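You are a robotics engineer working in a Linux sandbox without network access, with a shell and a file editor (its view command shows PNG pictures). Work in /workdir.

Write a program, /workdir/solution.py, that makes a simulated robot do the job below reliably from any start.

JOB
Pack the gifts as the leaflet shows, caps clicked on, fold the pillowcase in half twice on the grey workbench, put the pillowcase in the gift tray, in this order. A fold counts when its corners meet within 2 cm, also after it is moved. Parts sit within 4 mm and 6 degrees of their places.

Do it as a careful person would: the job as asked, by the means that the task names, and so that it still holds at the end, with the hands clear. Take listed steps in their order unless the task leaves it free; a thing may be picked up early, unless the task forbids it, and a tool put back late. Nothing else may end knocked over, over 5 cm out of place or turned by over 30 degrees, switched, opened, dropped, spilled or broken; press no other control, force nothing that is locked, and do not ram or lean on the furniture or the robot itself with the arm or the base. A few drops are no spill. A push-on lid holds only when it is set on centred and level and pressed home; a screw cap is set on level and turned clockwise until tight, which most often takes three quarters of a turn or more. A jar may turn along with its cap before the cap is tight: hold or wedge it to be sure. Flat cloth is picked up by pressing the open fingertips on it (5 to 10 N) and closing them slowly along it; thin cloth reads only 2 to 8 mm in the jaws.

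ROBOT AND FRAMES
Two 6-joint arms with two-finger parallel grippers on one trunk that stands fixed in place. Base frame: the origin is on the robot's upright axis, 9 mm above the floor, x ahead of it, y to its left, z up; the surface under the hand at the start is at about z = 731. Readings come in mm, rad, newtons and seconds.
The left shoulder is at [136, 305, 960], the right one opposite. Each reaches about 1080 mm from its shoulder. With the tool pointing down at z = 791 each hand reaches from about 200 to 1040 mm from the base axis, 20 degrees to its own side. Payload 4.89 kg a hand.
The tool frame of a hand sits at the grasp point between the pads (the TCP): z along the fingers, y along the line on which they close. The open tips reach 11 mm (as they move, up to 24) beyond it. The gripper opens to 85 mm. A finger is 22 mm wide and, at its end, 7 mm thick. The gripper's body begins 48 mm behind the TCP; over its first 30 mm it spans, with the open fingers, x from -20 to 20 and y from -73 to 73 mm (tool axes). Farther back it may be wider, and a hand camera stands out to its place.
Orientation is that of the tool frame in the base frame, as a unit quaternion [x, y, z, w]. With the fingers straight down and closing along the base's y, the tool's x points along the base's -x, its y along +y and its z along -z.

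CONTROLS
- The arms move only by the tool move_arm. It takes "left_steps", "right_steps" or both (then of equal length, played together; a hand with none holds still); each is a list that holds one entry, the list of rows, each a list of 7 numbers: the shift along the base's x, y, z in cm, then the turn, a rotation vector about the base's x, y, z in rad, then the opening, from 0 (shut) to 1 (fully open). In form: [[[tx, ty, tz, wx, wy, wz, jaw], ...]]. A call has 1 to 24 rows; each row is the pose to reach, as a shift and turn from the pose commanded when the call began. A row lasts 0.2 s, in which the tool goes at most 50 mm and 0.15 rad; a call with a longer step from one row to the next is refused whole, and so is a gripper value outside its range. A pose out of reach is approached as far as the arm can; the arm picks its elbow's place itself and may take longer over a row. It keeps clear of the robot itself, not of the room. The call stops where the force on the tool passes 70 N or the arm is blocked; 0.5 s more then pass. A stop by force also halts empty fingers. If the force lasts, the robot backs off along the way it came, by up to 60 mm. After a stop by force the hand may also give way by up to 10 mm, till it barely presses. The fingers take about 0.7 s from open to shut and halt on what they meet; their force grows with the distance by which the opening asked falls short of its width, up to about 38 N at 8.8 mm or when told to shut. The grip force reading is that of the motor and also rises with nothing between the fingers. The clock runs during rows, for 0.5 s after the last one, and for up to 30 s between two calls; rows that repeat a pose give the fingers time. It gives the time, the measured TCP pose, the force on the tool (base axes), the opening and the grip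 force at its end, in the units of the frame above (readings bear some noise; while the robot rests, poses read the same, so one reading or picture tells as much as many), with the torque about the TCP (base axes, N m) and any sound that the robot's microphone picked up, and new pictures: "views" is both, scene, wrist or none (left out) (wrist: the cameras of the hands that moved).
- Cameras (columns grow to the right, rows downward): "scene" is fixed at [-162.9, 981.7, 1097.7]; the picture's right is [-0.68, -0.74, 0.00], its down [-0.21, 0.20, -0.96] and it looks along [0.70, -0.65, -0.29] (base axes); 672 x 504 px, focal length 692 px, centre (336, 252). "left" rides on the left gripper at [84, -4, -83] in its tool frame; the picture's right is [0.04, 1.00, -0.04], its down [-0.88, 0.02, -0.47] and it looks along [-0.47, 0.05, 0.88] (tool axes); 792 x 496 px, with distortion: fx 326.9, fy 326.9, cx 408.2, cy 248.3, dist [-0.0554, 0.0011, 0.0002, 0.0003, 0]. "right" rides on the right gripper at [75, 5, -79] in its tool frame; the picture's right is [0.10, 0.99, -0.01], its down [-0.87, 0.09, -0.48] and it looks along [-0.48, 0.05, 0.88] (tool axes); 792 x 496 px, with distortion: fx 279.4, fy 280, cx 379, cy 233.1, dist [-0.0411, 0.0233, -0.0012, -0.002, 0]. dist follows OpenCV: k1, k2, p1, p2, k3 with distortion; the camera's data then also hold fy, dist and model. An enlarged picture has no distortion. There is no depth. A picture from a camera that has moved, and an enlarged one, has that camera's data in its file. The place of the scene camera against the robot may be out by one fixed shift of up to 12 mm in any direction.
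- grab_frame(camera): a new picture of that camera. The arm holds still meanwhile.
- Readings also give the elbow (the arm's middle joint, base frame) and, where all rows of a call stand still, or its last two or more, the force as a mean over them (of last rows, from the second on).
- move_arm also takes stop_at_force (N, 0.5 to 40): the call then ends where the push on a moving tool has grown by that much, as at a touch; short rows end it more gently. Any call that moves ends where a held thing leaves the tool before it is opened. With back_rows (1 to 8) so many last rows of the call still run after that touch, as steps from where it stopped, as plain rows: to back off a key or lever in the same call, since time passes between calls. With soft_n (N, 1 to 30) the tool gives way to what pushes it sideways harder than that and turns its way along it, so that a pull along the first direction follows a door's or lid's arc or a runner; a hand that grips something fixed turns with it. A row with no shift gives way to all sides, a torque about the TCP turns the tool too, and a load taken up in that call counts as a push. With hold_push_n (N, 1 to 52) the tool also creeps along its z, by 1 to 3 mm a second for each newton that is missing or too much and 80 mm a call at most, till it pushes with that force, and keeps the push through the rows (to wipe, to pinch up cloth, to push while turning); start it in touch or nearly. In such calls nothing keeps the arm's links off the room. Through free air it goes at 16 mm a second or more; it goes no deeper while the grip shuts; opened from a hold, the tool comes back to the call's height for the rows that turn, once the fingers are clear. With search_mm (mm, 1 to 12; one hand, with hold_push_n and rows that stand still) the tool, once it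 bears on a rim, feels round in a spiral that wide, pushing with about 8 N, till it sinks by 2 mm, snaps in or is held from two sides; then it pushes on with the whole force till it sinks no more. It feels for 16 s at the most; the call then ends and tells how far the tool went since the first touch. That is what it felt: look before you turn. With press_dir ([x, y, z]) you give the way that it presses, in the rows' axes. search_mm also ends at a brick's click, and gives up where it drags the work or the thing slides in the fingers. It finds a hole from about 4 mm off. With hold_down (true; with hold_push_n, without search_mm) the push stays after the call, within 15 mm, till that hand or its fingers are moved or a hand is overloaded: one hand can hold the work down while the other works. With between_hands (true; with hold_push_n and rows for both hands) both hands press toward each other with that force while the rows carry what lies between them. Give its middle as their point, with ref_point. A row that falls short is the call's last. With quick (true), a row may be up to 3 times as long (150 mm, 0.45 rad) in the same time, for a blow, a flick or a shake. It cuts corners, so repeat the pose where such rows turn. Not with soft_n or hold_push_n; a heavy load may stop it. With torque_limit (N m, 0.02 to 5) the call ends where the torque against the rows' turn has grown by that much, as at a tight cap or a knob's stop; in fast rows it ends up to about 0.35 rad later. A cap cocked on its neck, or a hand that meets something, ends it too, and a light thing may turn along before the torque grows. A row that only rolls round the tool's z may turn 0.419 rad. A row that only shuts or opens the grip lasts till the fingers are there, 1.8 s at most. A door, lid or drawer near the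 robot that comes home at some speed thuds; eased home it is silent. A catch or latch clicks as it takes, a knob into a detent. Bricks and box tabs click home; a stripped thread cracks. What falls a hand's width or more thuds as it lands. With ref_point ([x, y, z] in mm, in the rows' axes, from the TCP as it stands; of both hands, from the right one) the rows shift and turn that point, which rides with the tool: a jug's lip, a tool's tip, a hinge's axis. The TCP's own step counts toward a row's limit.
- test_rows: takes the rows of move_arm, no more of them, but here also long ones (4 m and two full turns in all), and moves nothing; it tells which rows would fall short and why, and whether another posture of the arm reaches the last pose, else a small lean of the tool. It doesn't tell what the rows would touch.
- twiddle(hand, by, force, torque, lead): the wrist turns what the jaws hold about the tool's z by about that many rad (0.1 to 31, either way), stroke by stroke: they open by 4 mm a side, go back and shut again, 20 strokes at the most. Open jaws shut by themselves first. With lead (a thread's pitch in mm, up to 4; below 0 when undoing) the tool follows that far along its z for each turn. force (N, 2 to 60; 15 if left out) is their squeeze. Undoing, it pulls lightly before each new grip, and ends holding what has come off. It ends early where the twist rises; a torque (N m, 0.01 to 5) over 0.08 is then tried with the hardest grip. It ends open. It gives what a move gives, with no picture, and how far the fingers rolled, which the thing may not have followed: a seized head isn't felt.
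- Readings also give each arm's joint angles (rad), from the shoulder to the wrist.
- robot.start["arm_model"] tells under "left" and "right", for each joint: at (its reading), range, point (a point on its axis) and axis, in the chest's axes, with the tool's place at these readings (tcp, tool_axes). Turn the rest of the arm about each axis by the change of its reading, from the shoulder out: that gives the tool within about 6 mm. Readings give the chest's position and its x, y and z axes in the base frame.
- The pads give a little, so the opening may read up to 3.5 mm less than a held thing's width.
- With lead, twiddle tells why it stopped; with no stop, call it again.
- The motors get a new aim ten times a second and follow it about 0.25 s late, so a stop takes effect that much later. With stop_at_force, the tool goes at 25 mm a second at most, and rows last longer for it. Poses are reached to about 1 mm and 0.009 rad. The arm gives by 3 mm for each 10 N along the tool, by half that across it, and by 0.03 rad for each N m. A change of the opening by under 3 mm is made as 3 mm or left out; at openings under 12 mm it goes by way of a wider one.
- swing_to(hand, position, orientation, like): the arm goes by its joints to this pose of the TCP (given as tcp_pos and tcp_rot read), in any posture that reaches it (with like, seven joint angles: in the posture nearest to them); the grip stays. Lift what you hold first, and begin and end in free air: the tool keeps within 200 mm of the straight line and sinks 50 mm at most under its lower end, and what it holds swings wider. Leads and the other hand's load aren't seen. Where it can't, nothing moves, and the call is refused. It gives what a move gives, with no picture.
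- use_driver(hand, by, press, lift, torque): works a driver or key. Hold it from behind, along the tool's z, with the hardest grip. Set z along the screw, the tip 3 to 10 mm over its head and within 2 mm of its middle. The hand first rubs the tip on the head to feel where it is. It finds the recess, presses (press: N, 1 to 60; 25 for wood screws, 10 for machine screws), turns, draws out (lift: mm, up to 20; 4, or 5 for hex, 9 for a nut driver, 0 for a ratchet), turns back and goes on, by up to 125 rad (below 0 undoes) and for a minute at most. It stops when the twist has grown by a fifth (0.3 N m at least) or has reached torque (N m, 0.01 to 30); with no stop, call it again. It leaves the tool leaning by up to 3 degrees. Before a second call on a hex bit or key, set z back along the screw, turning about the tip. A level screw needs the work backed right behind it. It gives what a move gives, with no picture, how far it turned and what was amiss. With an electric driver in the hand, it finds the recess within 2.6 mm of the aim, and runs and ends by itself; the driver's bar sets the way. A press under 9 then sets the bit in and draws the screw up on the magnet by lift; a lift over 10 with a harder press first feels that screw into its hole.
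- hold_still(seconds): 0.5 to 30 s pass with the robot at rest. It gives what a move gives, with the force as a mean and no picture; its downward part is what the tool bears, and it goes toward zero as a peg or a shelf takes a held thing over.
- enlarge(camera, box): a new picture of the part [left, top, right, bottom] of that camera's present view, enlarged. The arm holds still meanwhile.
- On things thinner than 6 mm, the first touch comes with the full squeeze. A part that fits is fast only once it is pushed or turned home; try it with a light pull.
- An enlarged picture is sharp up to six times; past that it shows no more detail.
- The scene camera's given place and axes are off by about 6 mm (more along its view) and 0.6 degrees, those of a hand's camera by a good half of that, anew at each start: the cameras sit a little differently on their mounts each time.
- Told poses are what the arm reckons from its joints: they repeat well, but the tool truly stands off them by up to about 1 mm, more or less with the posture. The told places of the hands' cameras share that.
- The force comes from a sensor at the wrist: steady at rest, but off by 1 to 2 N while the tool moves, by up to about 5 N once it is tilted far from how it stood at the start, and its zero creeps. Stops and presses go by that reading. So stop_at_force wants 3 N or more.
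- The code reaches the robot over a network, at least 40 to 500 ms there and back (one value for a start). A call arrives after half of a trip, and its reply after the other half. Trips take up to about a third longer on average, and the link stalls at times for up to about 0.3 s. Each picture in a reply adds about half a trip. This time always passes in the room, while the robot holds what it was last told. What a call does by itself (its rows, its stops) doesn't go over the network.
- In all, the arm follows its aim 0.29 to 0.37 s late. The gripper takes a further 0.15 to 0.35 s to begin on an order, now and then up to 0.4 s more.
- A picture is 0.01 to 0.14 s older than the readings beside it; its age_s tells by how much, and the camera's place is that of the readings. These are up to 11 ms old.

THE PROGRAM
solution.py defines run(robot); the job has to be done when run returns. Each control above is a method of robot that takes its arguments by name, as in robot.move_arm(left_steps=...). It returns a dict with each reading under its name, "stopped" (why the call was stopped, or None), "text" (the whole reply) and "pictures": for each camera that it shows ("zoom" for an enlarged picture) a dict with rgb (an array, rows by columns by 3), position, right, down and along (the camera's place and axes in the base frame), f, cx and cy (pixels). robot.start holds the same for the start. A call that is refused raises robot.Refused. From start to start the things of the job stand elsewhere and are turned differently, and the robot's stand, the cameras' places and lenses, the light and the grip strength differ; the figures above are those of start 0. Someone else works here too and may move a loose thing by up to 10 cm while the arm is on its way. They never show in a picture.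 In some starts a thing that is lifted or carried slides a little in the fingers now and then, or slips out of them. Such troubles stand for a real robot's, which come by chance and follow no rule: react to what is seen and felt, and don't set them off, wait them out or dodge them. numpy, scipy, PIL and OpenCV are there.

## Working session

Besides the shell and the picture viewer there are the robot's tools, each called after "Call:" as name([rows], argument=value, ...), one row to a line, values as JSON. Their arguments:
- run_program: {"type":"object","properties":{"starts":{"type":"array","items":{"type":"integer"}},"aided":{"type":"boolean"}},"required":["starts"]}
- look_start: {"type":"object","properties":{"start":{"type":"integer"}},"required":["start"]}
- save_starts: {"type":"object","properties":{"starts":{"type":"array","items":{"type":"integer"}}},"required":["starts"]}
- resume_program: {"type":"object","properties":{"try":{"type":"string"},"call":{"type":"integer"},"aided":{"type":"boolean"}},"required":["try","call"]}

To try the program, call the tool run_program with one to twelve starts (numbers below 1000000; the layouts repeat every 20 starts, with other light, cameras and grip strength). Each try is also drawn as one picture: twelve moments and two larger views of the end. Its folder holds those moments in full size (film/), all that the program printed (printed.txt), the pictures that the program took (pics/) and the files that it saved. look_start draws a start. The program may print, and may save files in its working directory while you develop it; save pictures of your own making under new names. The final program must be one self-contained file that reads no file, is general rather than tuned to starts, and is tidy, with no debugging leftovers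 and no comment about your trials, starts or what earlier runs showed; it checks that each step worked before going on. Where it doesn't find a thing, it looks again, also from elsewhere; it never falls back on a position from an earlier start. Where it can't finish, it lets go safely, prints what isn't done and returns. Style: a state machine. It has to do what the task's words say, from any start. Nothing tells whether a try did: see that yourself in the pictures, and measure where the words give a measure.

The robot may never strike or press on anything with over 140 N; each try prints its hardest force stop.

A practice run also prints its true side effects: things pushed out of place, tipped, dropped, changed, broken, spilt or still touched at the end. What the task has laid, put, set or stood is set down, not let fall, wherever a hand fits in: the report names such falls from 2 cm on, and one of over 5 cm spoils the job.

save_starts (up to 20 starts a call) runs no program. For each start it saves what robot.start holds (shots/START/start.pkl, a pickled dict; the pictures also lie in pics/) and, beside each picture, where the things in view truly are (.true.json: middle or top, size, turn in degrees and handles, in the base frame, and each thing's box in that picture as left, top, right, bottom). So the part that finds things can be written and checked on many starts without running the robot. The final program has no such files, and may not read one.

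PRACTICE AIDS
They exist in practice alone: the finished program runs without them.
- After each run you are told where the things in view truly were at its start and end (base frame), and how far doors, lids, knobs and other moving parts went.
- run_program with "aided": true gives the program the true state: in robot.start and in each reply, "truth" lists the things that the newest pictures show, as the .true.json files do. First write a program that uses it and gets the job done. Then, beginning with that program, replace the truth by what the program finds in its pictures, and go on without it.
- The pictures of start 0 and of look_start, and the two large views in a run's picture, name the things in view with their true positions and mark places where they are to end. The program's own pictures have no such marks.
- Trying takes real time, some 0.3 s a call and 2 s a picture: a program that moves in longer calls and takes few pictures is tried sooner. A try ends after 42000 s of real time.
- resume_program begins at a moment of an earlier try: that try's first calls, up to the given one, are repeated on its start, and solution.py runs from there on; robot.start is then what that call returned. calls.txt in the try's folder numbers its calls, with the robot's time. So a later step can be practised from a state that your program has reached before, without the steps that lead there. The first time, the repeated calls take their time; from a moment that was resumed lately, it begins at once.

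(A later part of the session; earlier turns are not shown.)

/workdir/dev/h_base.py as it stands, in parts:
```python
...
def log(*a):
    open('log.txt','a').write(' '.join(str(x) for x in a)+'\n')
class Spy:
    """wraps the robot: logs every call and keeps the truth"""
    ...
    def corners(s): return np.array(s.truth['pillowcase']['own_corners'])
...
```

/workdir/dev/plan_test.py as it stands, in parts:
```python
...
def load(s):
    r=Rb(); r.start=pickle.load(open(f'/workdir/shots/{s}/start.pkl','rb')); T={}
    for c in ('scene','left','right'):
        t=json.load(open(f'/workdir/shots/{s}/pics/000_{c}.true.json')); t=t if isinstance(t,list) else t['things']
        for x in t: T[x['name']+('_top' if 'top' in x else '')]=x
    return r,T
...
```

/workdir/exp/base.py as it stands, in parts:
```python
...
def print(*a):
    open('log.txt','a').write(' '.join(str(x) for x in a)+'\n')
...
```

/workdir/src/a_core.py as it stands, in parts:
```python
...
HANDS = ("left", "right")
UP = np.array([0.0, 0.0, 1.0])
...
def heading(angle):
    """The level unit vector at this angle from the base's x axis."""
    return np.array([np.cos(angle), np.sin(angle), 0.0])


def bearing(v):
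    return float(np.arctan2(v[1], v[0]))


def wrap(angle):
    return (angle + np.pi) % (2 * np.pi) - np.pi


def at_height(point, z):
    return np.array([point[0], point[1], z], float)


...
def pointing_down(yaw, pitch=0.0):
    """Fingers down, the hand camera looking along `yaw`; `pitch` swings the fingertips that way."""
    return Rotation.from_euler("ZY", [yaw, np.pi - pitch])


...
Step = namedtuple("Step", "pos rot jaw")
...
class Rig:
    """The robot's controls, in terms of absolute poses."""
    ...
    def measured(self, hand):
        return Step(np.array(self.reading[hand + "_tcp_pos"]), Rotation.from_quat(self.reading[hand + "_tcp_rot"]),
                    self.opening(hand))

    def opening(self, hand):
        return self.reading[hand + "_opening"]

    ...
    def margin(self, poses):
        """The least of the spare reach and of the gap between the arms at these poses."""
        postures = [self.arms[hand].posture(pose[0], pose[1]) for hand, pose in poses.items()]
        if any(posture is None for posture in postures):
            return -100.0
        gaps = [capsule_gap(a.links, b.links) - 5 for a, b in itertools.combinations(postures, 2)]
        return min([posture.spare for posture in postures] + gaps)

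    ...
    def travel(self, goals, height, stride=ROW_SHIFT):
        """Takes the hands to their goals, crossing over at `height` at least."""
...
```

```bash
cd /workdir && cat src/d_cloth.py && cat dev/h_base.py && cat dev/h_folds.py && cat dev/h_c4.py && cat last.sh && cat mont.py
```

```text
# ---------------------------------------------------------------- cloth handling

Line = namedtuple("Line", "point angle")       # where a pinch lies, and the direction in which its jaws close
Drape = namedtuple("Drape", "hang touch run hang_tilt tilt")


class Pinch:
    """One or two hands side by side on a pleat; `places` gives each hand's offset along the pleat and its camera's side."""

    def __init__(self, places):
        self.places = places
        self.hands = list(places)

    def poses(self, point, angle, jaw=0.0, tilt=0.0):
        """The hands' poses with the shut fingertips on the line; `tilt` leans the wrists along `angle`."""
        along = heading(angle + np.pi / 2)
        poses = {}
        for hand, (offset, camera_side) in self.places.items():
            rot = Rotation.from_rotvec(along * tilt) * pointing_down(angle - camera_side * np.pi / 2)
            poses[hand] = Step(point + along * offset - rot.apply(UP * TIP), rot, jaw)
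        return poses

    def paths(self, frames):
        poses = [self.poses(*frame) for frame in frames]
        return {hand: [pose[hand] for pose in poses] for hand in self.hands}


def hang_frames(start, end, drape):
    """Lifts a pleat till the cloth hangs free and takes it to where the laying begins."""
    top = start.point + UP * drape.hang
    begin = end.point - heading(end.angle) * drape.run + UP * drape.hang
    turn = wrap(end.angle - start.angle)
    return [(top + (begin - top) * s, start.angle + turn * s, 0.0, drape.hang_tilt * s) for s in np.linspace(0, 1, 5)]


def lay_frames(end, drape, count=16):
    """Lowers hanging cloth on a slant, so that it trails flat behind the pleat."""
    begin = end.point - heading(end.angle) * drape.run + UP * drape.touch
    low = end.point + UP * 13
    return [(begin + (low - begin) * s, end.angle, 0.0, drape.hang_tilt + (drape.tilt - drape.hang_tilt) * s)
            for s in np.linspace(0, 1, count + 1)]


def leave_frames(end, drape, jaw, back, height):
    """Opens the jaws and draws them off the pleat."""
    loose = end.point + UP * 18
    away = heading(end.angle) * back + UP * 10
    frames = [(loose + away * s, end.angle, jaw, drape.tilt) for s in (0, 0, 0, 1 / 3, 2 / 3, 1)]
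    return frames + [(loose + away + UP * 40, end.angle, jaw, drape.tilt), (end.point + UP * height, end.angle, jaw, 0.0)]


EDGE_INSET = 21.0               # from a side edge to the pinches of the first fold
OPEN_INSET, CREASE_INSET = 35.0, 32.0       # the same for the second fold
SPINE_GRIP = 80.0               # from the open edge to where one hand takes the twice folded cloth
LOOK_HEIGHT = 170.0
FoldPlan = namedtuple("FoldPlan", "pinch start end drape")


def plan_frames(plan):
    return (hang_frames(plan.start, plan.end, plan.drape)[::2] + lay_frames(plan.end, plan.drape, 2)[1:]
            + leave_frames(plan.end, plan.drape, 30, 25, LOOK_HEIGHT)[-2:])


def plan_margin(rig, plan, floor):
    """The least margin along a plan; it gives up early once that is under `floor`."""
    least = np.inf
    for frame in reversed(plan_frames(plan)):
        least = min(least, rig.margin(plan.pinch.poses(*frame)))
        if least < floor:
            break
    return least


def second_fold_plan(middle, angle, depth):
    """Halves a strip whose open edge has this middle and direction; the crease lies `depth` to the left."""
    pinch = Pinch({"right": (-OPEN_INSET, 1), "left": (CREASE_INSET - depth, -1)})
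    return FoldPlan(pinch, Line(middle, angle), Line(middle + heading(angle) * 60, angle), Drape(150, 150, 210, 0.5, 0.5))


def spine_pinch():
    return Pinch({"right": (-SPINE_GRIP, 1)})


def first_fold_plan(rig, centre, angle, length, width):
    """Chooses how far to turn and shift the cloth while it hangs, so that both arms can work on both folds."""
    ahead, left = heading(angle), heading(angle + np.pi / 2)
    depth, span = length / 2, width / 2 - EDGE_INSET
    pinch = Pinch({"left": (-span, -1), "right": (span, 1)})
    best, best_score = None, -np.inf
    for run, hang_tilt, back, turn in itertools.product((1.25, 1.1), (0.5, 0.65, 0.8), (20, 0, 35),
                                                        np.radians([66, 58, 74, 50])):
        end_angle = angle + np.pi - turn
        crease, side = heading(end_angle), heading(end_angle + np.pi / 2)
        middle = centre - ahead * back - left * 25
        overhang = back + abs(crease @ ahead) * depth / 2 + abs(side @ ahead) * width / 2 - length / 2 - 5
        cost = max(overhang, 0) + (hang_tilt - 0.5) * 20 + (1.25 - run) * 40
        plan = FoldPlan(pinch, Line(centre, angle + np.pi), Line(middle + crease * depth / 2, end_angle),
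                        Drape(depth + 4, depth + 4, depth * run, hang_tilt, 0.5))
        margin = 30.0
        for stage in (plan, second_fold_plan(middle - crease * depth / 2, end_angle + np.pi / 2, depth)):
            if margin - cost > best_score:
                margin = min(margin, plan_margin(rig, stage, best_score + cost))
        if margin - cost > best_score:
            best, best_score, best_margin = plan, margin - cost, margin
    return best, best_margin


def gather(rig, pinch, line, opening, push, rows, drag=0.0):
    """Presses the open fingertips on the cloth and closes them along it, the hands moving on by `drag`."""
    start = pinch.poses(line.point + UP * (tip_reach(opening) - TIP + 12), line.angle, opening)
    rig.play({hand: [step] for hand, step in start.items()}, stride=25)
    shares = np.arange(1, rows + 1) / rows
    rig.play({hand: [step] * 5 + [Step(step.pos + heading(line.angle) * drag * s, step.rot, opening * (1 - s)) for s in shares]
              for hand, step in start.items()}, hold_push_n=push)
    rig.shift(pinch.hands, UP * (4 + 0.4 * push))


def drape_cloth(rig, plan):
    """Lifts the pinched cloth, lays it down where the plan ends and lets go."""
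    rig.play(plan.pinch.paths(hang_frames(plan.start, plan.end, plan.drape)), stride=25)
    if min(rig.opening(hand) for hand in plan.pinch.hands) < 1:
        raise Slipped("the pillowcase is not in the fingers")
    rig.play(plan.pinch.paths(lay_frames(plan.end, plan.drape)), stride=25)
    rig.play(plan.pinch.paths(leave_frames(plan.end, plan.drape, 28, 25, LOOK_HEIGHT)))


def spread(rig, pinch, line, opening, push, drag=0.0):
    """Presses a pinched pleat down and flattens it by opening the fingertips on the cloth."""
    hand, = pinch.hands
    rig.play({hand: [rig.aim[hand]] * 6}, hold_push_n=push)
    start = rig.aim[hand]
    rig.play({hand: [Step(start.pos + UP * (tip_reach(opening * s) - TIP) + heading(line.angle) * drag * s, start.rot, opening * s)
                     for s in np.linspace(0.2, 1, 12)]})
    rig.shift(pinch.hands, UP * 40)


# ---- dev harness
import time
np.set_printoptions(precision=1, suppress=True, linewidth=170)
def log(*a):
    open('log.txt','a').write(' '.join(str(x) for x in a)+'\n')
class Spy:
    """wraps the robot: logs every call and keeps the truth"""
    def __init__(s,robot):
        s._r=robot; s.start=robot.start; s.Refused=robot.Refused; s.truth={}; s.n=0; s.t0=time.time(); s._take(robot.start); s.sc=robot.start['pictures'].get('scene')
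    def _take(s,r):
        for t in r.get('truth') or []: s.truth[t['name']+('_top' if 'top' in t else '')]=t
    def __getattr__(s,name):
        f=getattr(s._r,name)
        def call(**kw):
            r=f(**kw); s.n+=1; s._take(r)
            hs=[h for h in HANDS if h+'_steps' in kw or kw.get('hand')==h] or (HANDS if name=='hold_still' else [])
            if 'left_tcp_pos' in r:
                opt={k:v for k,v in kw.items() if not k.endswith('_steps')}
                extra={k:v for k,v in r.items() if not k.startswith(('left','right','chest')) and k not in('text','pictures','truth','time_s','stopped','arm_model')}
                log(f"  [{s.n}] t={r['time_s']} real={time.time()-s.t0:.0f}",opt or '',*[f"{h[0]}:{r[h+'_tcp_pos']} F{r[h+'_contact_force']} T{r[h+'_wrist_torque']} o{r[h+'_opening']} g{r[h+'_gripper_force']}" for h in hs],(r['stopped'] or '')[:200],extra or '')
            return r
        return call
    def scene_zoom(s,p,half):
        if s.sc is None: s.sc=s.grab_frame(camera='scene')['pictures']['scene']
        c=s.sc; d=np.array(p)-c['position']; z=d@c['along']
        u=c['cx']+c['f']*(d@c['right'])/z; v=c['cy']+c['f']*(d@c['down'])/z; k=half*c['f']/z
        return s.enlarge(camera='scene',box=[int(b) for b in (max(0,u-k),max(0,v-k*.75),min(671,u+k),min(503,v+k*.75))])
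    def corners(s): return np.array(s.truth['pillowcase']['own_corners'])
    def rep(s,tag,o,angle,at=None,half=160,cam=None):
        if cam: s.grab_frame(camera=cam)
        else: s.scene_zoom(o if at is None else at,half)
        t=heading(angle); C=s.corners(); v=np.cross(UP,t); T=s.truth['pillowcase']
        D=np.linalg.norm(C[:,None]-C[None],axis=2)
        log('CL',tag,' '.join('(%d %d %d)'%(round((c-o)@t),round((c-o)@v),round(c[2]-o[2])) for c in C),'top',round(T['top_z']-o[2]),'open',T['lies_open'],'d03 %d d12 %d max %d'%(D[0,3],D[1,2],D.max()))
def fold1(spy,rig):
    T=spy.truth
    zt=T['grey workbench_top']['top'][2]; C=spy.corners(); c=at_height(C.mean(0),zt); a=bearing(C[2]+C[3]-C[0]-C[1])
    plan,m=first_fold_plan(rig,c,a,403,302); log('plan',round(m),round(np.degrees(wrap(plan.end.angle-plan.start.angle))))
    rig.travel(plan.pinch.poses(c+UP*100,plan.start.angle,48),zt+250)
    gather(rig,plan.pinch,plan.start,48,8,1); drape_cloth(rig,plan)
    spy.grab_frame(camera='right')
    return zt,a
def strip_line(spy,zt,off=-2):
    C=spy.corners(); A,B=(C[0]+C[3])/2,(C[1]+C[2])/2
    if A[0]>B[0]: A,B=B,A
    t=bearing(A-B); return at_height((A+B)/2,zt)+heading(t)*off,t

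def fold2(spy,rig,zt,F,n,a0,b0,off,w=75):
    mid,t=strip_line(spy,zt,off)
    plan=second_fold_plan(mid,t,206.5); P=Pinch({'right':(-a0,1),'left':(-b0,-1)}); plan=plan._replace(pinch=P)
    rig.travel(P.poses(mid+UP*130,t,w),zt+100); spy.grab_frame(camera='left'); spy.grab_frame(camera='right')
    gather(rig,P,plan.start,w,F,n)
    rig.play(P.paths([(mid+UP*55,t)]),stride=15,views='wrist')
    C=spy.corners()-mid; v=heading(t+np.pi/2); L=(C[0]+C[3]-C[1]-C[2])@v/2; D=C.sum(0)@heading(t)/2; J=[rig.opening(h) for h in P.hands]
    rig.play(P.paths(hang_frames(plan.start,plan.end,plan.drape)),stride=25)
    rig.play(P.paths(lay_frames(plan.end,plan.drape)),stride=25)
    rig.play(P.paths(leave_frames(plan.end,plan.drape,28,25,LOOK_HEIGHT)))
    spy.rep('f2 L %.0f D %.0f %s'%(L,D,J),plan.end.point,t,cam='right')
    rig.travel({'left':Step(np.array([380,430,zt+300.]),pointing_down(0),85)},zt+200)
    return t
def run(robot):
    spy=Spy(robot); rig=Rig(spy); k=start_number(robot); i=[16,17,18,1028,1068,1088,0,2,7,9,12,14].index(k)
    V=[(14,4,23,152,-2),(14,4,23,152,1),(14,2,30,165,0)][i%3],[(75,25,15),(75,40,15),(85,25,20),(65,25,15)][i%4]
    log('CL',V)
    zt,a=fold1(spy,rig); t=fold2(spy,rig,zt,*V[0]); w,ca,e=V[1]
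    C=at_height(spy.corners().mean(0),zt)
    P=Pinch({'right':(-ca,-1)}); L=Line(C+heading(t)*(e+w/2),t)
    rig.travel(P.poses(L.point+UP*100,t,w),zt+150)
    gather(rig,P,L,w,14,3)
    spy.rep('pinch %.1f'%rig.opening('right'),L.point,t)
    tr=spy.truth['gift tray_top']; ta=np.radians(tr['yaw']); ta=a+wrap(4*(ta-a))/4; o=np.array(tr['top']); f=heading(ta)
    E=Line(o+f*(tr['size'][1]/2-22)+heading(ta+np.pi/2)*(72-e-w/2),ta-np.pi/2)
    beg=E.point-f*150+UP*200; turn=wrap(E.angle-t)
    top=L.point+UP*200+heading(t-np.pi/2)*60
    rig.play(P.paths([(top+(beg-top)*s,t+turn*s) for s in np.linspace(0,1,5)]),stride=25)
    spy.rep('hang %.1f'%rig.opening('right'),beg,E.angle,beg-UP*80,190)
    rig.play(P.paths([(beg+(E.point+UP*10-beg)*s,E.angle) for s in np.linspace(0,1,16)]))
    spy.rep('down',E.point,E.angle,cam='right')
    spread(rig,P,E,w,8)
    rig.travel({'right':Step(o+UP*220+f*20,pointing_down(ta),85)},zt+200)
    spy.rep('tray',E.point,E.angle,cam='right')
#!/bin/bash
# usage: last.sh nruns cols scale [picgrep] [loggrep]
cd /workdir; date; fs=""
for d in $(ls -d runs/* | sort -V | tail -${1:-1}); do echo $d; tail -5 $d/printed.txt | cut -c1-300; cat $d/log.txt | grep -E "${5:-.}" | cut -c1-240; fs="$fs $(ls $d/pics/*.png | grep -v 000_ | grep -E "${4:-png}")"; done
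python3 mont.py v/a.jpg ${2:-3} ${3:-0.6} $fs
import sys,cv2,numpy as np
def mont(files,out,cols=3,scale=1.0,label=True):
    ims=[]
    for f in files:
        im=cv2.imread(f) if isinstance(f,str) else f
        if scale!=1: im=cv2.resize(im,None,fx=scale,fy=scale,interpolation=cv2.INTER_AREA if scale<1 else cv2.INTER_CUBIC)
        if label and isinstance(f,str): cv2.putText(im,f[-34:],(3,14),0,0.45,(0,255,255),1)
        ims.append(im)
    h=max(i.shape[0] for i in ims);w=max(i.shape[1] for i in ims)
    rows=(len(ims)+cols-1)//cols
    M=np.zeros((rows*h,cols*w,3),np.uint8)
    for k,i in enumerate(ims):
        M[k//cols*h:k//cols*h+i.shape[0],k%cols*w:k%cols*w+i.shape[1]]=i
    cv2.imwrite(out,M)
if __name__=='__main__':
    mont(sys.argv[4:],sys.argv[1],int(sys.argv[2]),float(sys.argv[3]))
```

View /workdir/start0/pics/000_scene.png

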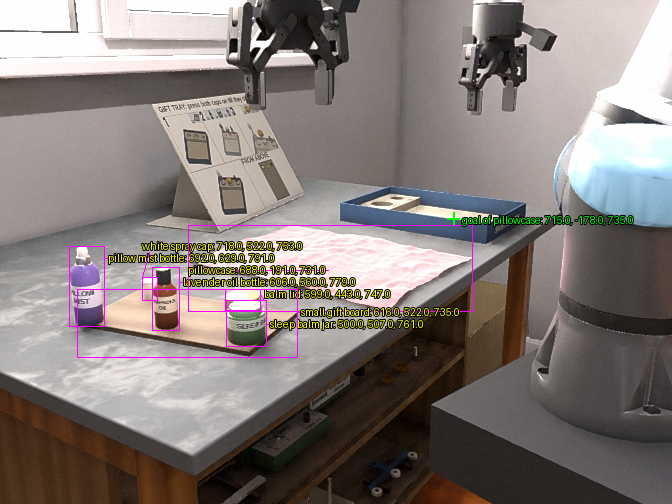

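View /workdir/start0/pics/000_left.png

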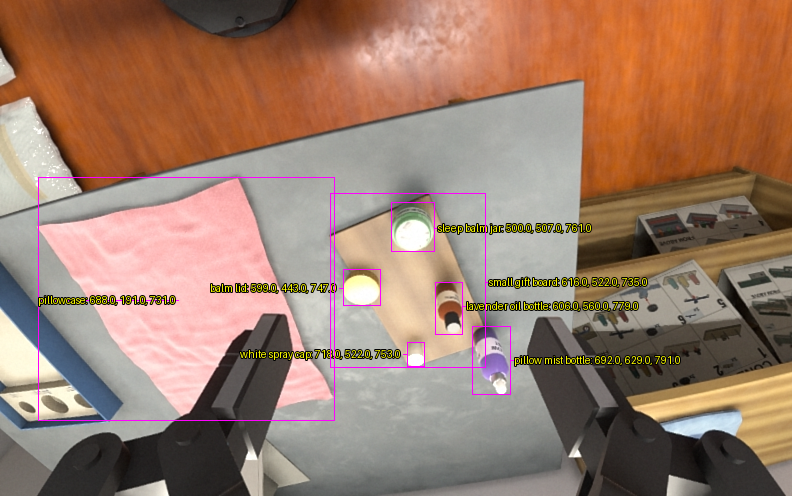

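```bash
cd /workdir && python3 -c "
import json
for c in ['scene']:
    T=json.load(open('shots/0/pics/'+[f for f in __import__('os').listdir('shots/0/pics') if c in f and 'true' in f][0]))
    print(json.dumps(T)[:5000])
"; ls shots/0 shots/0/pics; cat dev/h_key.py | cut -c1-300; cat dev/mkkey.py
```

```text
{"time_s": 0.0, "things": [{"name": "pillow mist bottle", "centre": [692.0, 629.0, 791.0], "size": [37.0, 37.0, 104.0], "yaw": -49.0, "tilt": 0, "foot_top_z": [739.0, 843.0], "box": [69, 246, 104, 326]}, {"name": "sleep balm jar", "centre": [500.0, 507.0, 761.0], "size": [49.0, 49.0, 45.0], "yaw": 4.0, "tilt": 0, "foot_top_z": [739.0, 784.0], "box": [226, 300, 266, 346]}, {"name": "lavender oil bottle", "centre": [606.0, 560.0, 779.0], "size": [31.0, 31.0, 80.0], "yaw": 139.0, "tilt": 0, "foot_top_z": [739.0, 819.0], "box": [152, 267, 179, 330]}, {"name": "white spray cap", "centre": [718.0, 522.0, 753.0], "size": [25.0, 25.0, 28.0], "yaw": -111.0, "tilt": 0, "foot_top_z": [739.0, 767.0], "box": [142, 277, 157, 300]}, {"name": "balm lid", "centre": [599.0, 443.0, 747.0], "size": [49.0, 49.0, 16.0], "yaw": 126.0, "tilt": 0, "foot_top_z": [739.0, 755.0], "box": [225, 289, 260, 310]}, {"name": "pillowcase", "centre": [688.0, 191.0, 731.0], "corners": [[914.0, 90.0, 733.0], [846.0, 383.0, 732.0], [452.0, 298.0, 732.0], [520.0, 4.0, 732.0]], "top_z": 733.0, "own_corners": [[452.0, 298.0, 732.0], [520.0, 4.0, 732.0], [914.0, 90.0, 733.0], [846.0, 383.0, 732.0]], "lies_open": 1.0, "box": [188, 225, 472, 311]}, {"name": "grey workbench", "top": [865.0, 203.0, 731.0], "size": [1190.0, 800.0], "yaw": -76.0}, {"name": "gift tray", "top": [715.0, -178.0, 735.0], "size": [214.0, 247.0], "yaw": -76.0}, {"name": "small gift board", "centre": [616.0, 522.0, 735.0], "size": [140.0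, 265.0, 8.0], "yaw": -65.0, "tilt": 0, "foot_top_z": [731.0, 739.0], "box": [77, 289, 297, 357]}]}
shots/0:
pics
start.pkl

shots/0/pics:
000_left.json
000_left.png
000_left.true.json
000_right.json
000_right.png
000_right.true.json
000_scene.json
000_scene.png
000_scene.true.json
KEY={3: (344.9, 265.9), 1188: (275.7, 285.2), 1128: (309.2, 330.1), 8: (342.5, 295.2), 5: (275.0, 297.2), 17: (296.5, 352.3), 1068: (270.7, 274.2), 1228: (332.3, 269.4), 1048: (310.8, 321.3), 9: (296.4, 263.1), 1028: (349.4, 322.8), 2: (319.3, 304.0), 1008: (349.1, 283.8), 1088: (298.0, 273.5), 11: 
def start_number(robot):
    p=robot.start["pictures"]; return min(KEY,key=lambda k:abs(KEY[k][0]-p["left"]["f"])+abs(KEY[k][1]-p["right"]["f"]))
import pickle,glob
K={}
for d in glob.glob('/workdir/shots/*'):
    p=pickle.load(open(d+'/start.pkl','rb'))['pictures']; K[int(d.split('/')[-1])]=(p['left']['f'],p['right']['f'])
open('/workdir/dev/h_key.py','w').write('KEY=%r\n'%K+'''def start_number(robot):
    p=robot.start["pictures"]; return min(KEY,key=lambda k:abs(KEY[k][0]-p["left"]["f"])+abs(KEY[k][1]-p["right"]["f"]))
''')
```

```bash
cd /workdir && ls v | head -50; ls runs | head -12; ls runs/001*/pics | head -30
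```

```text
a.jpg
leaf.png
scene.jpg
003_start0
004_start4
005_start4
006_start19
006_start3
006_start4
007_start10
007_start12
007_start2
007_start3
007_start4
007_start8ls: cannot access 'runs/001*/pics': No such file or directory
```

View /workdir/v/leaf.png

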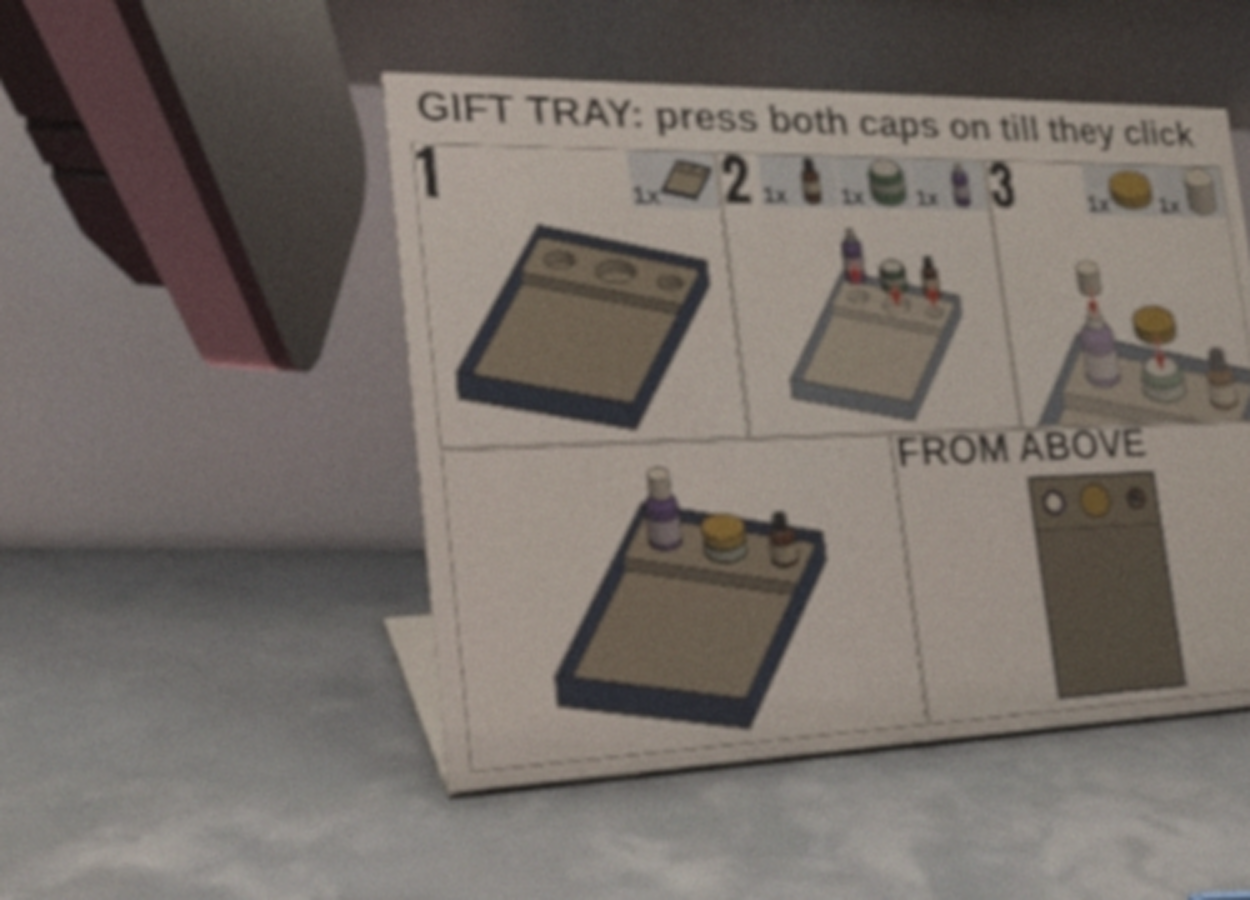

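```bash
cd /workdir && ls runs/023_start0/pics | head -40; cat runs/023_start0/pics/$(ls runs/023_start0/pics | grep right.json | tail -1); echo; cat runs/023_start0/pics/$(ls runs/023_start0/pics | grep zoom.json | tail -1); echo; python3 - <<'E'
import pickle,numpy as np,json
for k in range(20):
    s=pickle.load(open(f'shots/{k}/start.pkl','rb'))
    T={}
    for c in ('scene','left','right'):
        for t in json.load(open(f'shots/{k}/pics/000_{c}.true.json'))['things']: T[t['name']+('_top' if 'top' in t else '')]=t
    print(k,np.round(s['left_tcp_pos']).astype(int),np.round(s['right_tcp_pos']).astype(int),'cloth',T['pillowcase']['centre'],'board',T.get('small gift board',{}).get('centre'),'tray',T.get('gift tray_top',{}).get('top'),T.get('gift tray_top',{}).get('size'), [n for n in T if n not in ('pillowcase','grey workbench_top','gift tray_top','gift tray','pillow mist bottle','sleep balm jar','lavender oil bottle','white spray cap','balm lid','small gift board')])
print({k:v for k,v in s['pictures']['left'].items() if k!='rgb'})
print(s.keys())
E
```

```text
000_left.json
000_left.png
000_right.json
000_right.png
000_scene.json
000_scene.png
012_right.json
012_right.png
014_left.json
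014_left.png
015_right.json
015_right.png
021_left.json
021_left.png
021_right.json
021_right.png
027_right.json
027_right.png
036_zoom.json
036_zoom.png
040_zoom.json
040_zoom.png
043_right.json
043_right.png
049_right.json
049_right.png
{"position": [659.5, -184.1, 1033.8], "right": [-0.3381, 0.9411, 0.0027], "down": [0.8245, 0.2947, 0.483], "along": [0.4537, 0.1656, -0.8756], "f": 279.4, "cx": 379.0, "cy": 233.1, "fy": 280.0, "dist": [-0.0411, 0.0233, -0.0012, -0.002, 0], "model": "radial", "age_s": 0.045}
{"position": [-162.9, 981.7, 1097.7], "right": [-0.6772, -0.7358, 0.0], "down": [-0.2145, 0.1974, -0.9566], "along": [0.7038, -0.6478, -0.2915], "f": 2474.8, "cx": -180.5, "cy": 561.2, "age_s": 0.027}
0 [ 418  493 1043] [ 473   42 1004] cloth [688.0, 191.0, 731.0] board [616.0, 522.0, 735.0] tray [715.0, -178.0, 735.0] [214.0, 247.0] []
1 [ 666  350 1064] [ 615 -184  984] cloth [638.0, -65.0, 732.0] board [622.0, 269.0, 735.0] tray [579.0, -430.0, 735.0] [200.0, 231.0] ['gift set leaflet']
2 [ 644  308 1032] [ 683 -257 1003] cloth [519.0, -63.0, 740.0] board [497.0, 267.0, 743.0] tray [415.0, -418.0, 743.0] [205.0, 238.0] ['gift set leaflet']
3 [ 616  326 1011] [ 551 -103 1046] cloth [558.0, -12.0, 737.0] board [562.0, 317.0, 740.0] tray [497.0, -377.0, 740.0] [226.0, 261.0] []
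4 [ 584  406 1080] [ 623 -152 1020] cloth [576.0, 43.0, 738.0] board [555.0, 390.0, 742.0] tray [525.0, -323.0, 742.0] [201.0, 233.0] ['gift set leaflet']
5 [ 510  233 1075] [ 549 -113 1075] cloth [643.0, -9.0, 749.0] board [652.0, 311.0, 752.0] tray [529.0, -362.0, 753.0] [232.0, 268.0] []
6 [731 315 986] [ 614 -296 1005] cloth [600.0, -94.0, 731.0] board [647.0, 223.0, 734.0] tray [468.0, -440.0, 735.0] [226.0, 262.0] ['gift set leaflet']
7 [ 522  204 1034] [ 495 -263 1064] cloth [695.0, -99.0, 744.0] board [769.0, 232.0, 747.0] tray [575.0, -449.0, 747.0] [228.0, 264.0] []
8 [ 488  498 1040] [ 560  -20 1028] cloth [612.0, 130.0, 750.0] board [560.0, 448.0, 754.0] tray [570.0, -237.0, 753.0] [214.0, 247.0] []
9 [ 544  135 1068] [ 546 -326 1071] cloth [689.0, -140.0, 745.0] board [749.0, 192.0, 748.0] tray [538.0, -478.0, 748.0] [227.0, 263.0] []
10 [ 656  319 1008] [ 548 -116  995] cloth [609.0, -26.0, 741.0] board [634.0, 313.0, 744.0] tray [501.0, -380.0, 744.0] [210.0, 243.0] []
11 [ 448  413 1045] [ 559  -33 1032] cloth [686.0, 133.0, 731.0] board [577.0, 457.0, 735.0] tray [709.0, -236.0, 734.0] [202.0, 234.0] []
12 [ 552   98 1045] [ 685 -385 1018] cloth [602.0, -167.0, 740.0] board [649.0, 142.0, 744.0] tray [453.0, -507.0, 744.0] [229.0, 265.0] ['gift set leaflet']
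13 [ 410  460 1014] [ 560   12 1030] cloth [614.0, 148.0, 734.0] board [493.0, 489.0, 737.0] tray [641.0, -221.0, 737.0] [229.0, 265.0] []
14 [ 542  469 1098] [ 556  -72 1054] cloth [692.0, 160.0, 750.0] board [574.0, 502.0, 754.0] tray [720.0, -208.0, 753.0] [208.0, 241.0] []
15 [ 535  386 1015] [ 559  -40 1076] cloth [627.0, 47.0, 731.0] board [637.0, 389.0, 735.0] tray [531.0, -309.0, 734.0] [199.0, 230.0] []
16 [ 666  362 1007] [ 523 -201 1048] cloth [607.0, -11.0, 750.0] board [621.0, 310.0, 753.0] tray [486.0, -361.0, 753.0] [205.0, 237.0] []
17 [ 555  524 1015] [627 -42 980] cloth [603.0, 79.0, 735.0] board [494.0, 405.0, 739.0] tray [594.0, -291.0, 739.0] [219.0, 254.0] ['gift set leaflet']
18 [ 634  452 1012] [ 552  -96 1083] cloth [545.0, 12.0, 737.0] board [504.0, 322.0, 740.0] tray [487.0, -354.0, 741.0] [232.0, 268.0] ['gift set leaflet']
19 [ 620  454 1060] [ 561   -8 1005] cloth [576.0, 67.0, 731.0] board [530.0, 344.0, 734.0] tray [550.0, -302.0, 734.0] [201.0, 232.0] []
{'position': array([ 537.1,  454.4, 1144.3]), 'right': array([-0.0251,  0.998 ,  0.0575]), 'down': array([ 0.9027, -0.0021,  0.4303]), 'along': array([ 0.4296,  0.0627, -0.9008]), 'f': 285.0, 'cx': 417.4, 'cy': 242.0, 'fy': 285.4, 'dist': array([-0.0636,  0.0176,  0.0021,  0.0007,  0.    ]), 'model': 'radial', 'age_s': 0.096}
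dict_keys(['stopped', 'text', 'time_s', 'left_tcp_pos', 'left_tcp_rot', 'left_contact_force', 'left_wrist_torque', 'left_opening', 'left_gripper_force', 'left_joint angles', 'left_elbow', 'right_tcp_pos', 'right_tcp_rot', 'right_contact_force', 'right_wrist_torque', 'right_opening', 'right_gripper_force', 'right_joint angles', 'right_elbow', 'chest position', 'chest axes', 'pictures', 'arm_model'])
```

```bash
cd /workdir && cat > dev/h_data.py <<'E'

import pickle
def run(robot):
    spy=Spy(robot); rig=Rig(spy); D=[]
    def shot(h,tag):
        p=spy.grab_frame(camera=h)['pictures'][h]; D.append(dict(tag=tag,hand=h,pic=p,tcp=rig.measured(h).pos,rot=rig.measured(h).rot.as_quat(),jaw=rig.opening(h))); return p
    def zoom(h,tag,c,p,half):
        d=np.array(p)-c['position']; z=d@c['along']; u=c['cx']+c['f']*(d@c['right'])/z; v=c['cy']+c['f']*(d@c['down'])/z; k=half*c['f']/z
        q=spy.enlarge(camera=h,box=[int(b) for b in (max(0,u-k*1.6),max(0,v-k),min(791,u+k*1.6),min(495,v+k))])['pictures']['zoom']
        D.append(dict(tag=tag,hand=h,pic=q,tcp=rig.measured(h).pos,rot=rig.measured(h).rot.as_quat(),jaw=rig.opening(h)))
    for h in HANDS: D.append(dict(tag='start',hand=h,pic=robot.start['pictures'][h],tcp=rig.measured(h).pos,rot=rig.measured(h).rot.as_quat(),jaw=85))
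    try:
        for x,y,z,yaw,pitch in [(430,300,1100,0,-0.25),(600,520,1060,-1.57,-0.15),(420,330,980,0,0.1),(600,240,1080,1.57,-0.45)]:
            rig.travel({h:Step(np.array([x,s*y,z*1.]),pointing_down(s*yaw,pitch),85) for h,s in zip(HANDS,(1,-1))},0)
            for h in HANDS: shot(h,'survey')
        T=spy.truth; zt=T['grey workbench_top']['top'][2]; C=spy.corners(); a=bearing(C[2]+C[3]-C[0]-C[1])
        N=['lavender oil bottle','sleep balm jar','pillow mist bottle','balm lid','white spray cap']
        mid=at_height(np.mean([T[n]['centre'] for n in N],0),zt); tr=T['gift tray_top']; ta=a+wrap(4*(np.radians(tr['yaw'])-a))/4
        holes=at_height(tr['top'],zt)+heading(ta)*tr['size'][1]*0.66
        def view(p,yaw,dist,pitch):
            rot=pointing_down(yaw,pitch); look=rot.apply([-0.47,0,0.88]); return Step(p-look*dist-rot.apply([80,0,-80]),rot,85)
        for dy,pitch in ((0,0.0),(-1.2,0.05),(1.2,0.05),(0,-0.5)):
            for h,p,dist in (('left',mid,350),('right',holes,300)):
                g=view(p,bearing(p-rig.arms[h].base)+dy,dist,pitch); o='right' if h=='left' else 'left'
                m=rig.margin({h:g,o:rig.aim[o]}); log('view',h,dy,pitch,round(m))
                if m>0: rig.travel({h:g},0); c=shot(h,'near')
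                if m>0 and h=='right' and dy==0: zoom(h,'holes',c,holes+UP*20,80)
        rig.travel({'right':view(np.array(tr['top']),ta,400,-0.4)},0); shot('right','tray')
        for n in N:
            t=T[n]; p=at_height(t['centre'],t['foot_top_z'][1]+45); p[2]=max(p[2],zt+140)
            rig.travel({'left':Step(p,pointing_down(bearing(p-rig.arms['left'].base)),85)},zt+170); c=shot('left','pre '+n)
        if 'gift set leaflet' in T and int(zt)%3==0:
            L=np.array(T['gift set leaflet']['centre']); rig.travel({'left':Step(at_height(L-heading(a)*330,zt+250),pointing_down(a,0.6),85)},zt+250); c=shot('left','leaflet'); zoom('left','leaflet',c,L-UP*50+heading(a+np.pi/2)*100,70)
    finally:
        pickle.dump(dict(D=D,truth=spy.truth),open('data.pkl','wb'))
E
cat src/a_core.py dev/h_base.py dev/h_data.py > solution.py
python3 - <<'E'
import pickle,numpy as np
exec(open('/workdir/src/a_core.py').read())
class R: start=pickle.load(open('/workdir/shots/0/start.pkl','rb'))
rig=Rig(R)
for x,y,z,yaw,pitch in [(430,300,1100,0,-0.25),(600,520,1060,-1.57,-0.15),(420,330,980,0,0.1),(600,240,1080,1.57,-0.45)]:
    print(rig.margin({h:Step(np.array([x,s*y,z*1.]),pointing_down(s*yaw,pitch),85) for h,s in zip(HANDS,(1,-1))}))
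E
df -h /workdir | tail -1; du -sh runs
```

```text
188.72532672865322
274.89280237752723
81.21428761095899
267.8767473288742
/dev/vda        252G  2.7G   79G   4% /
1.2G	runs
```

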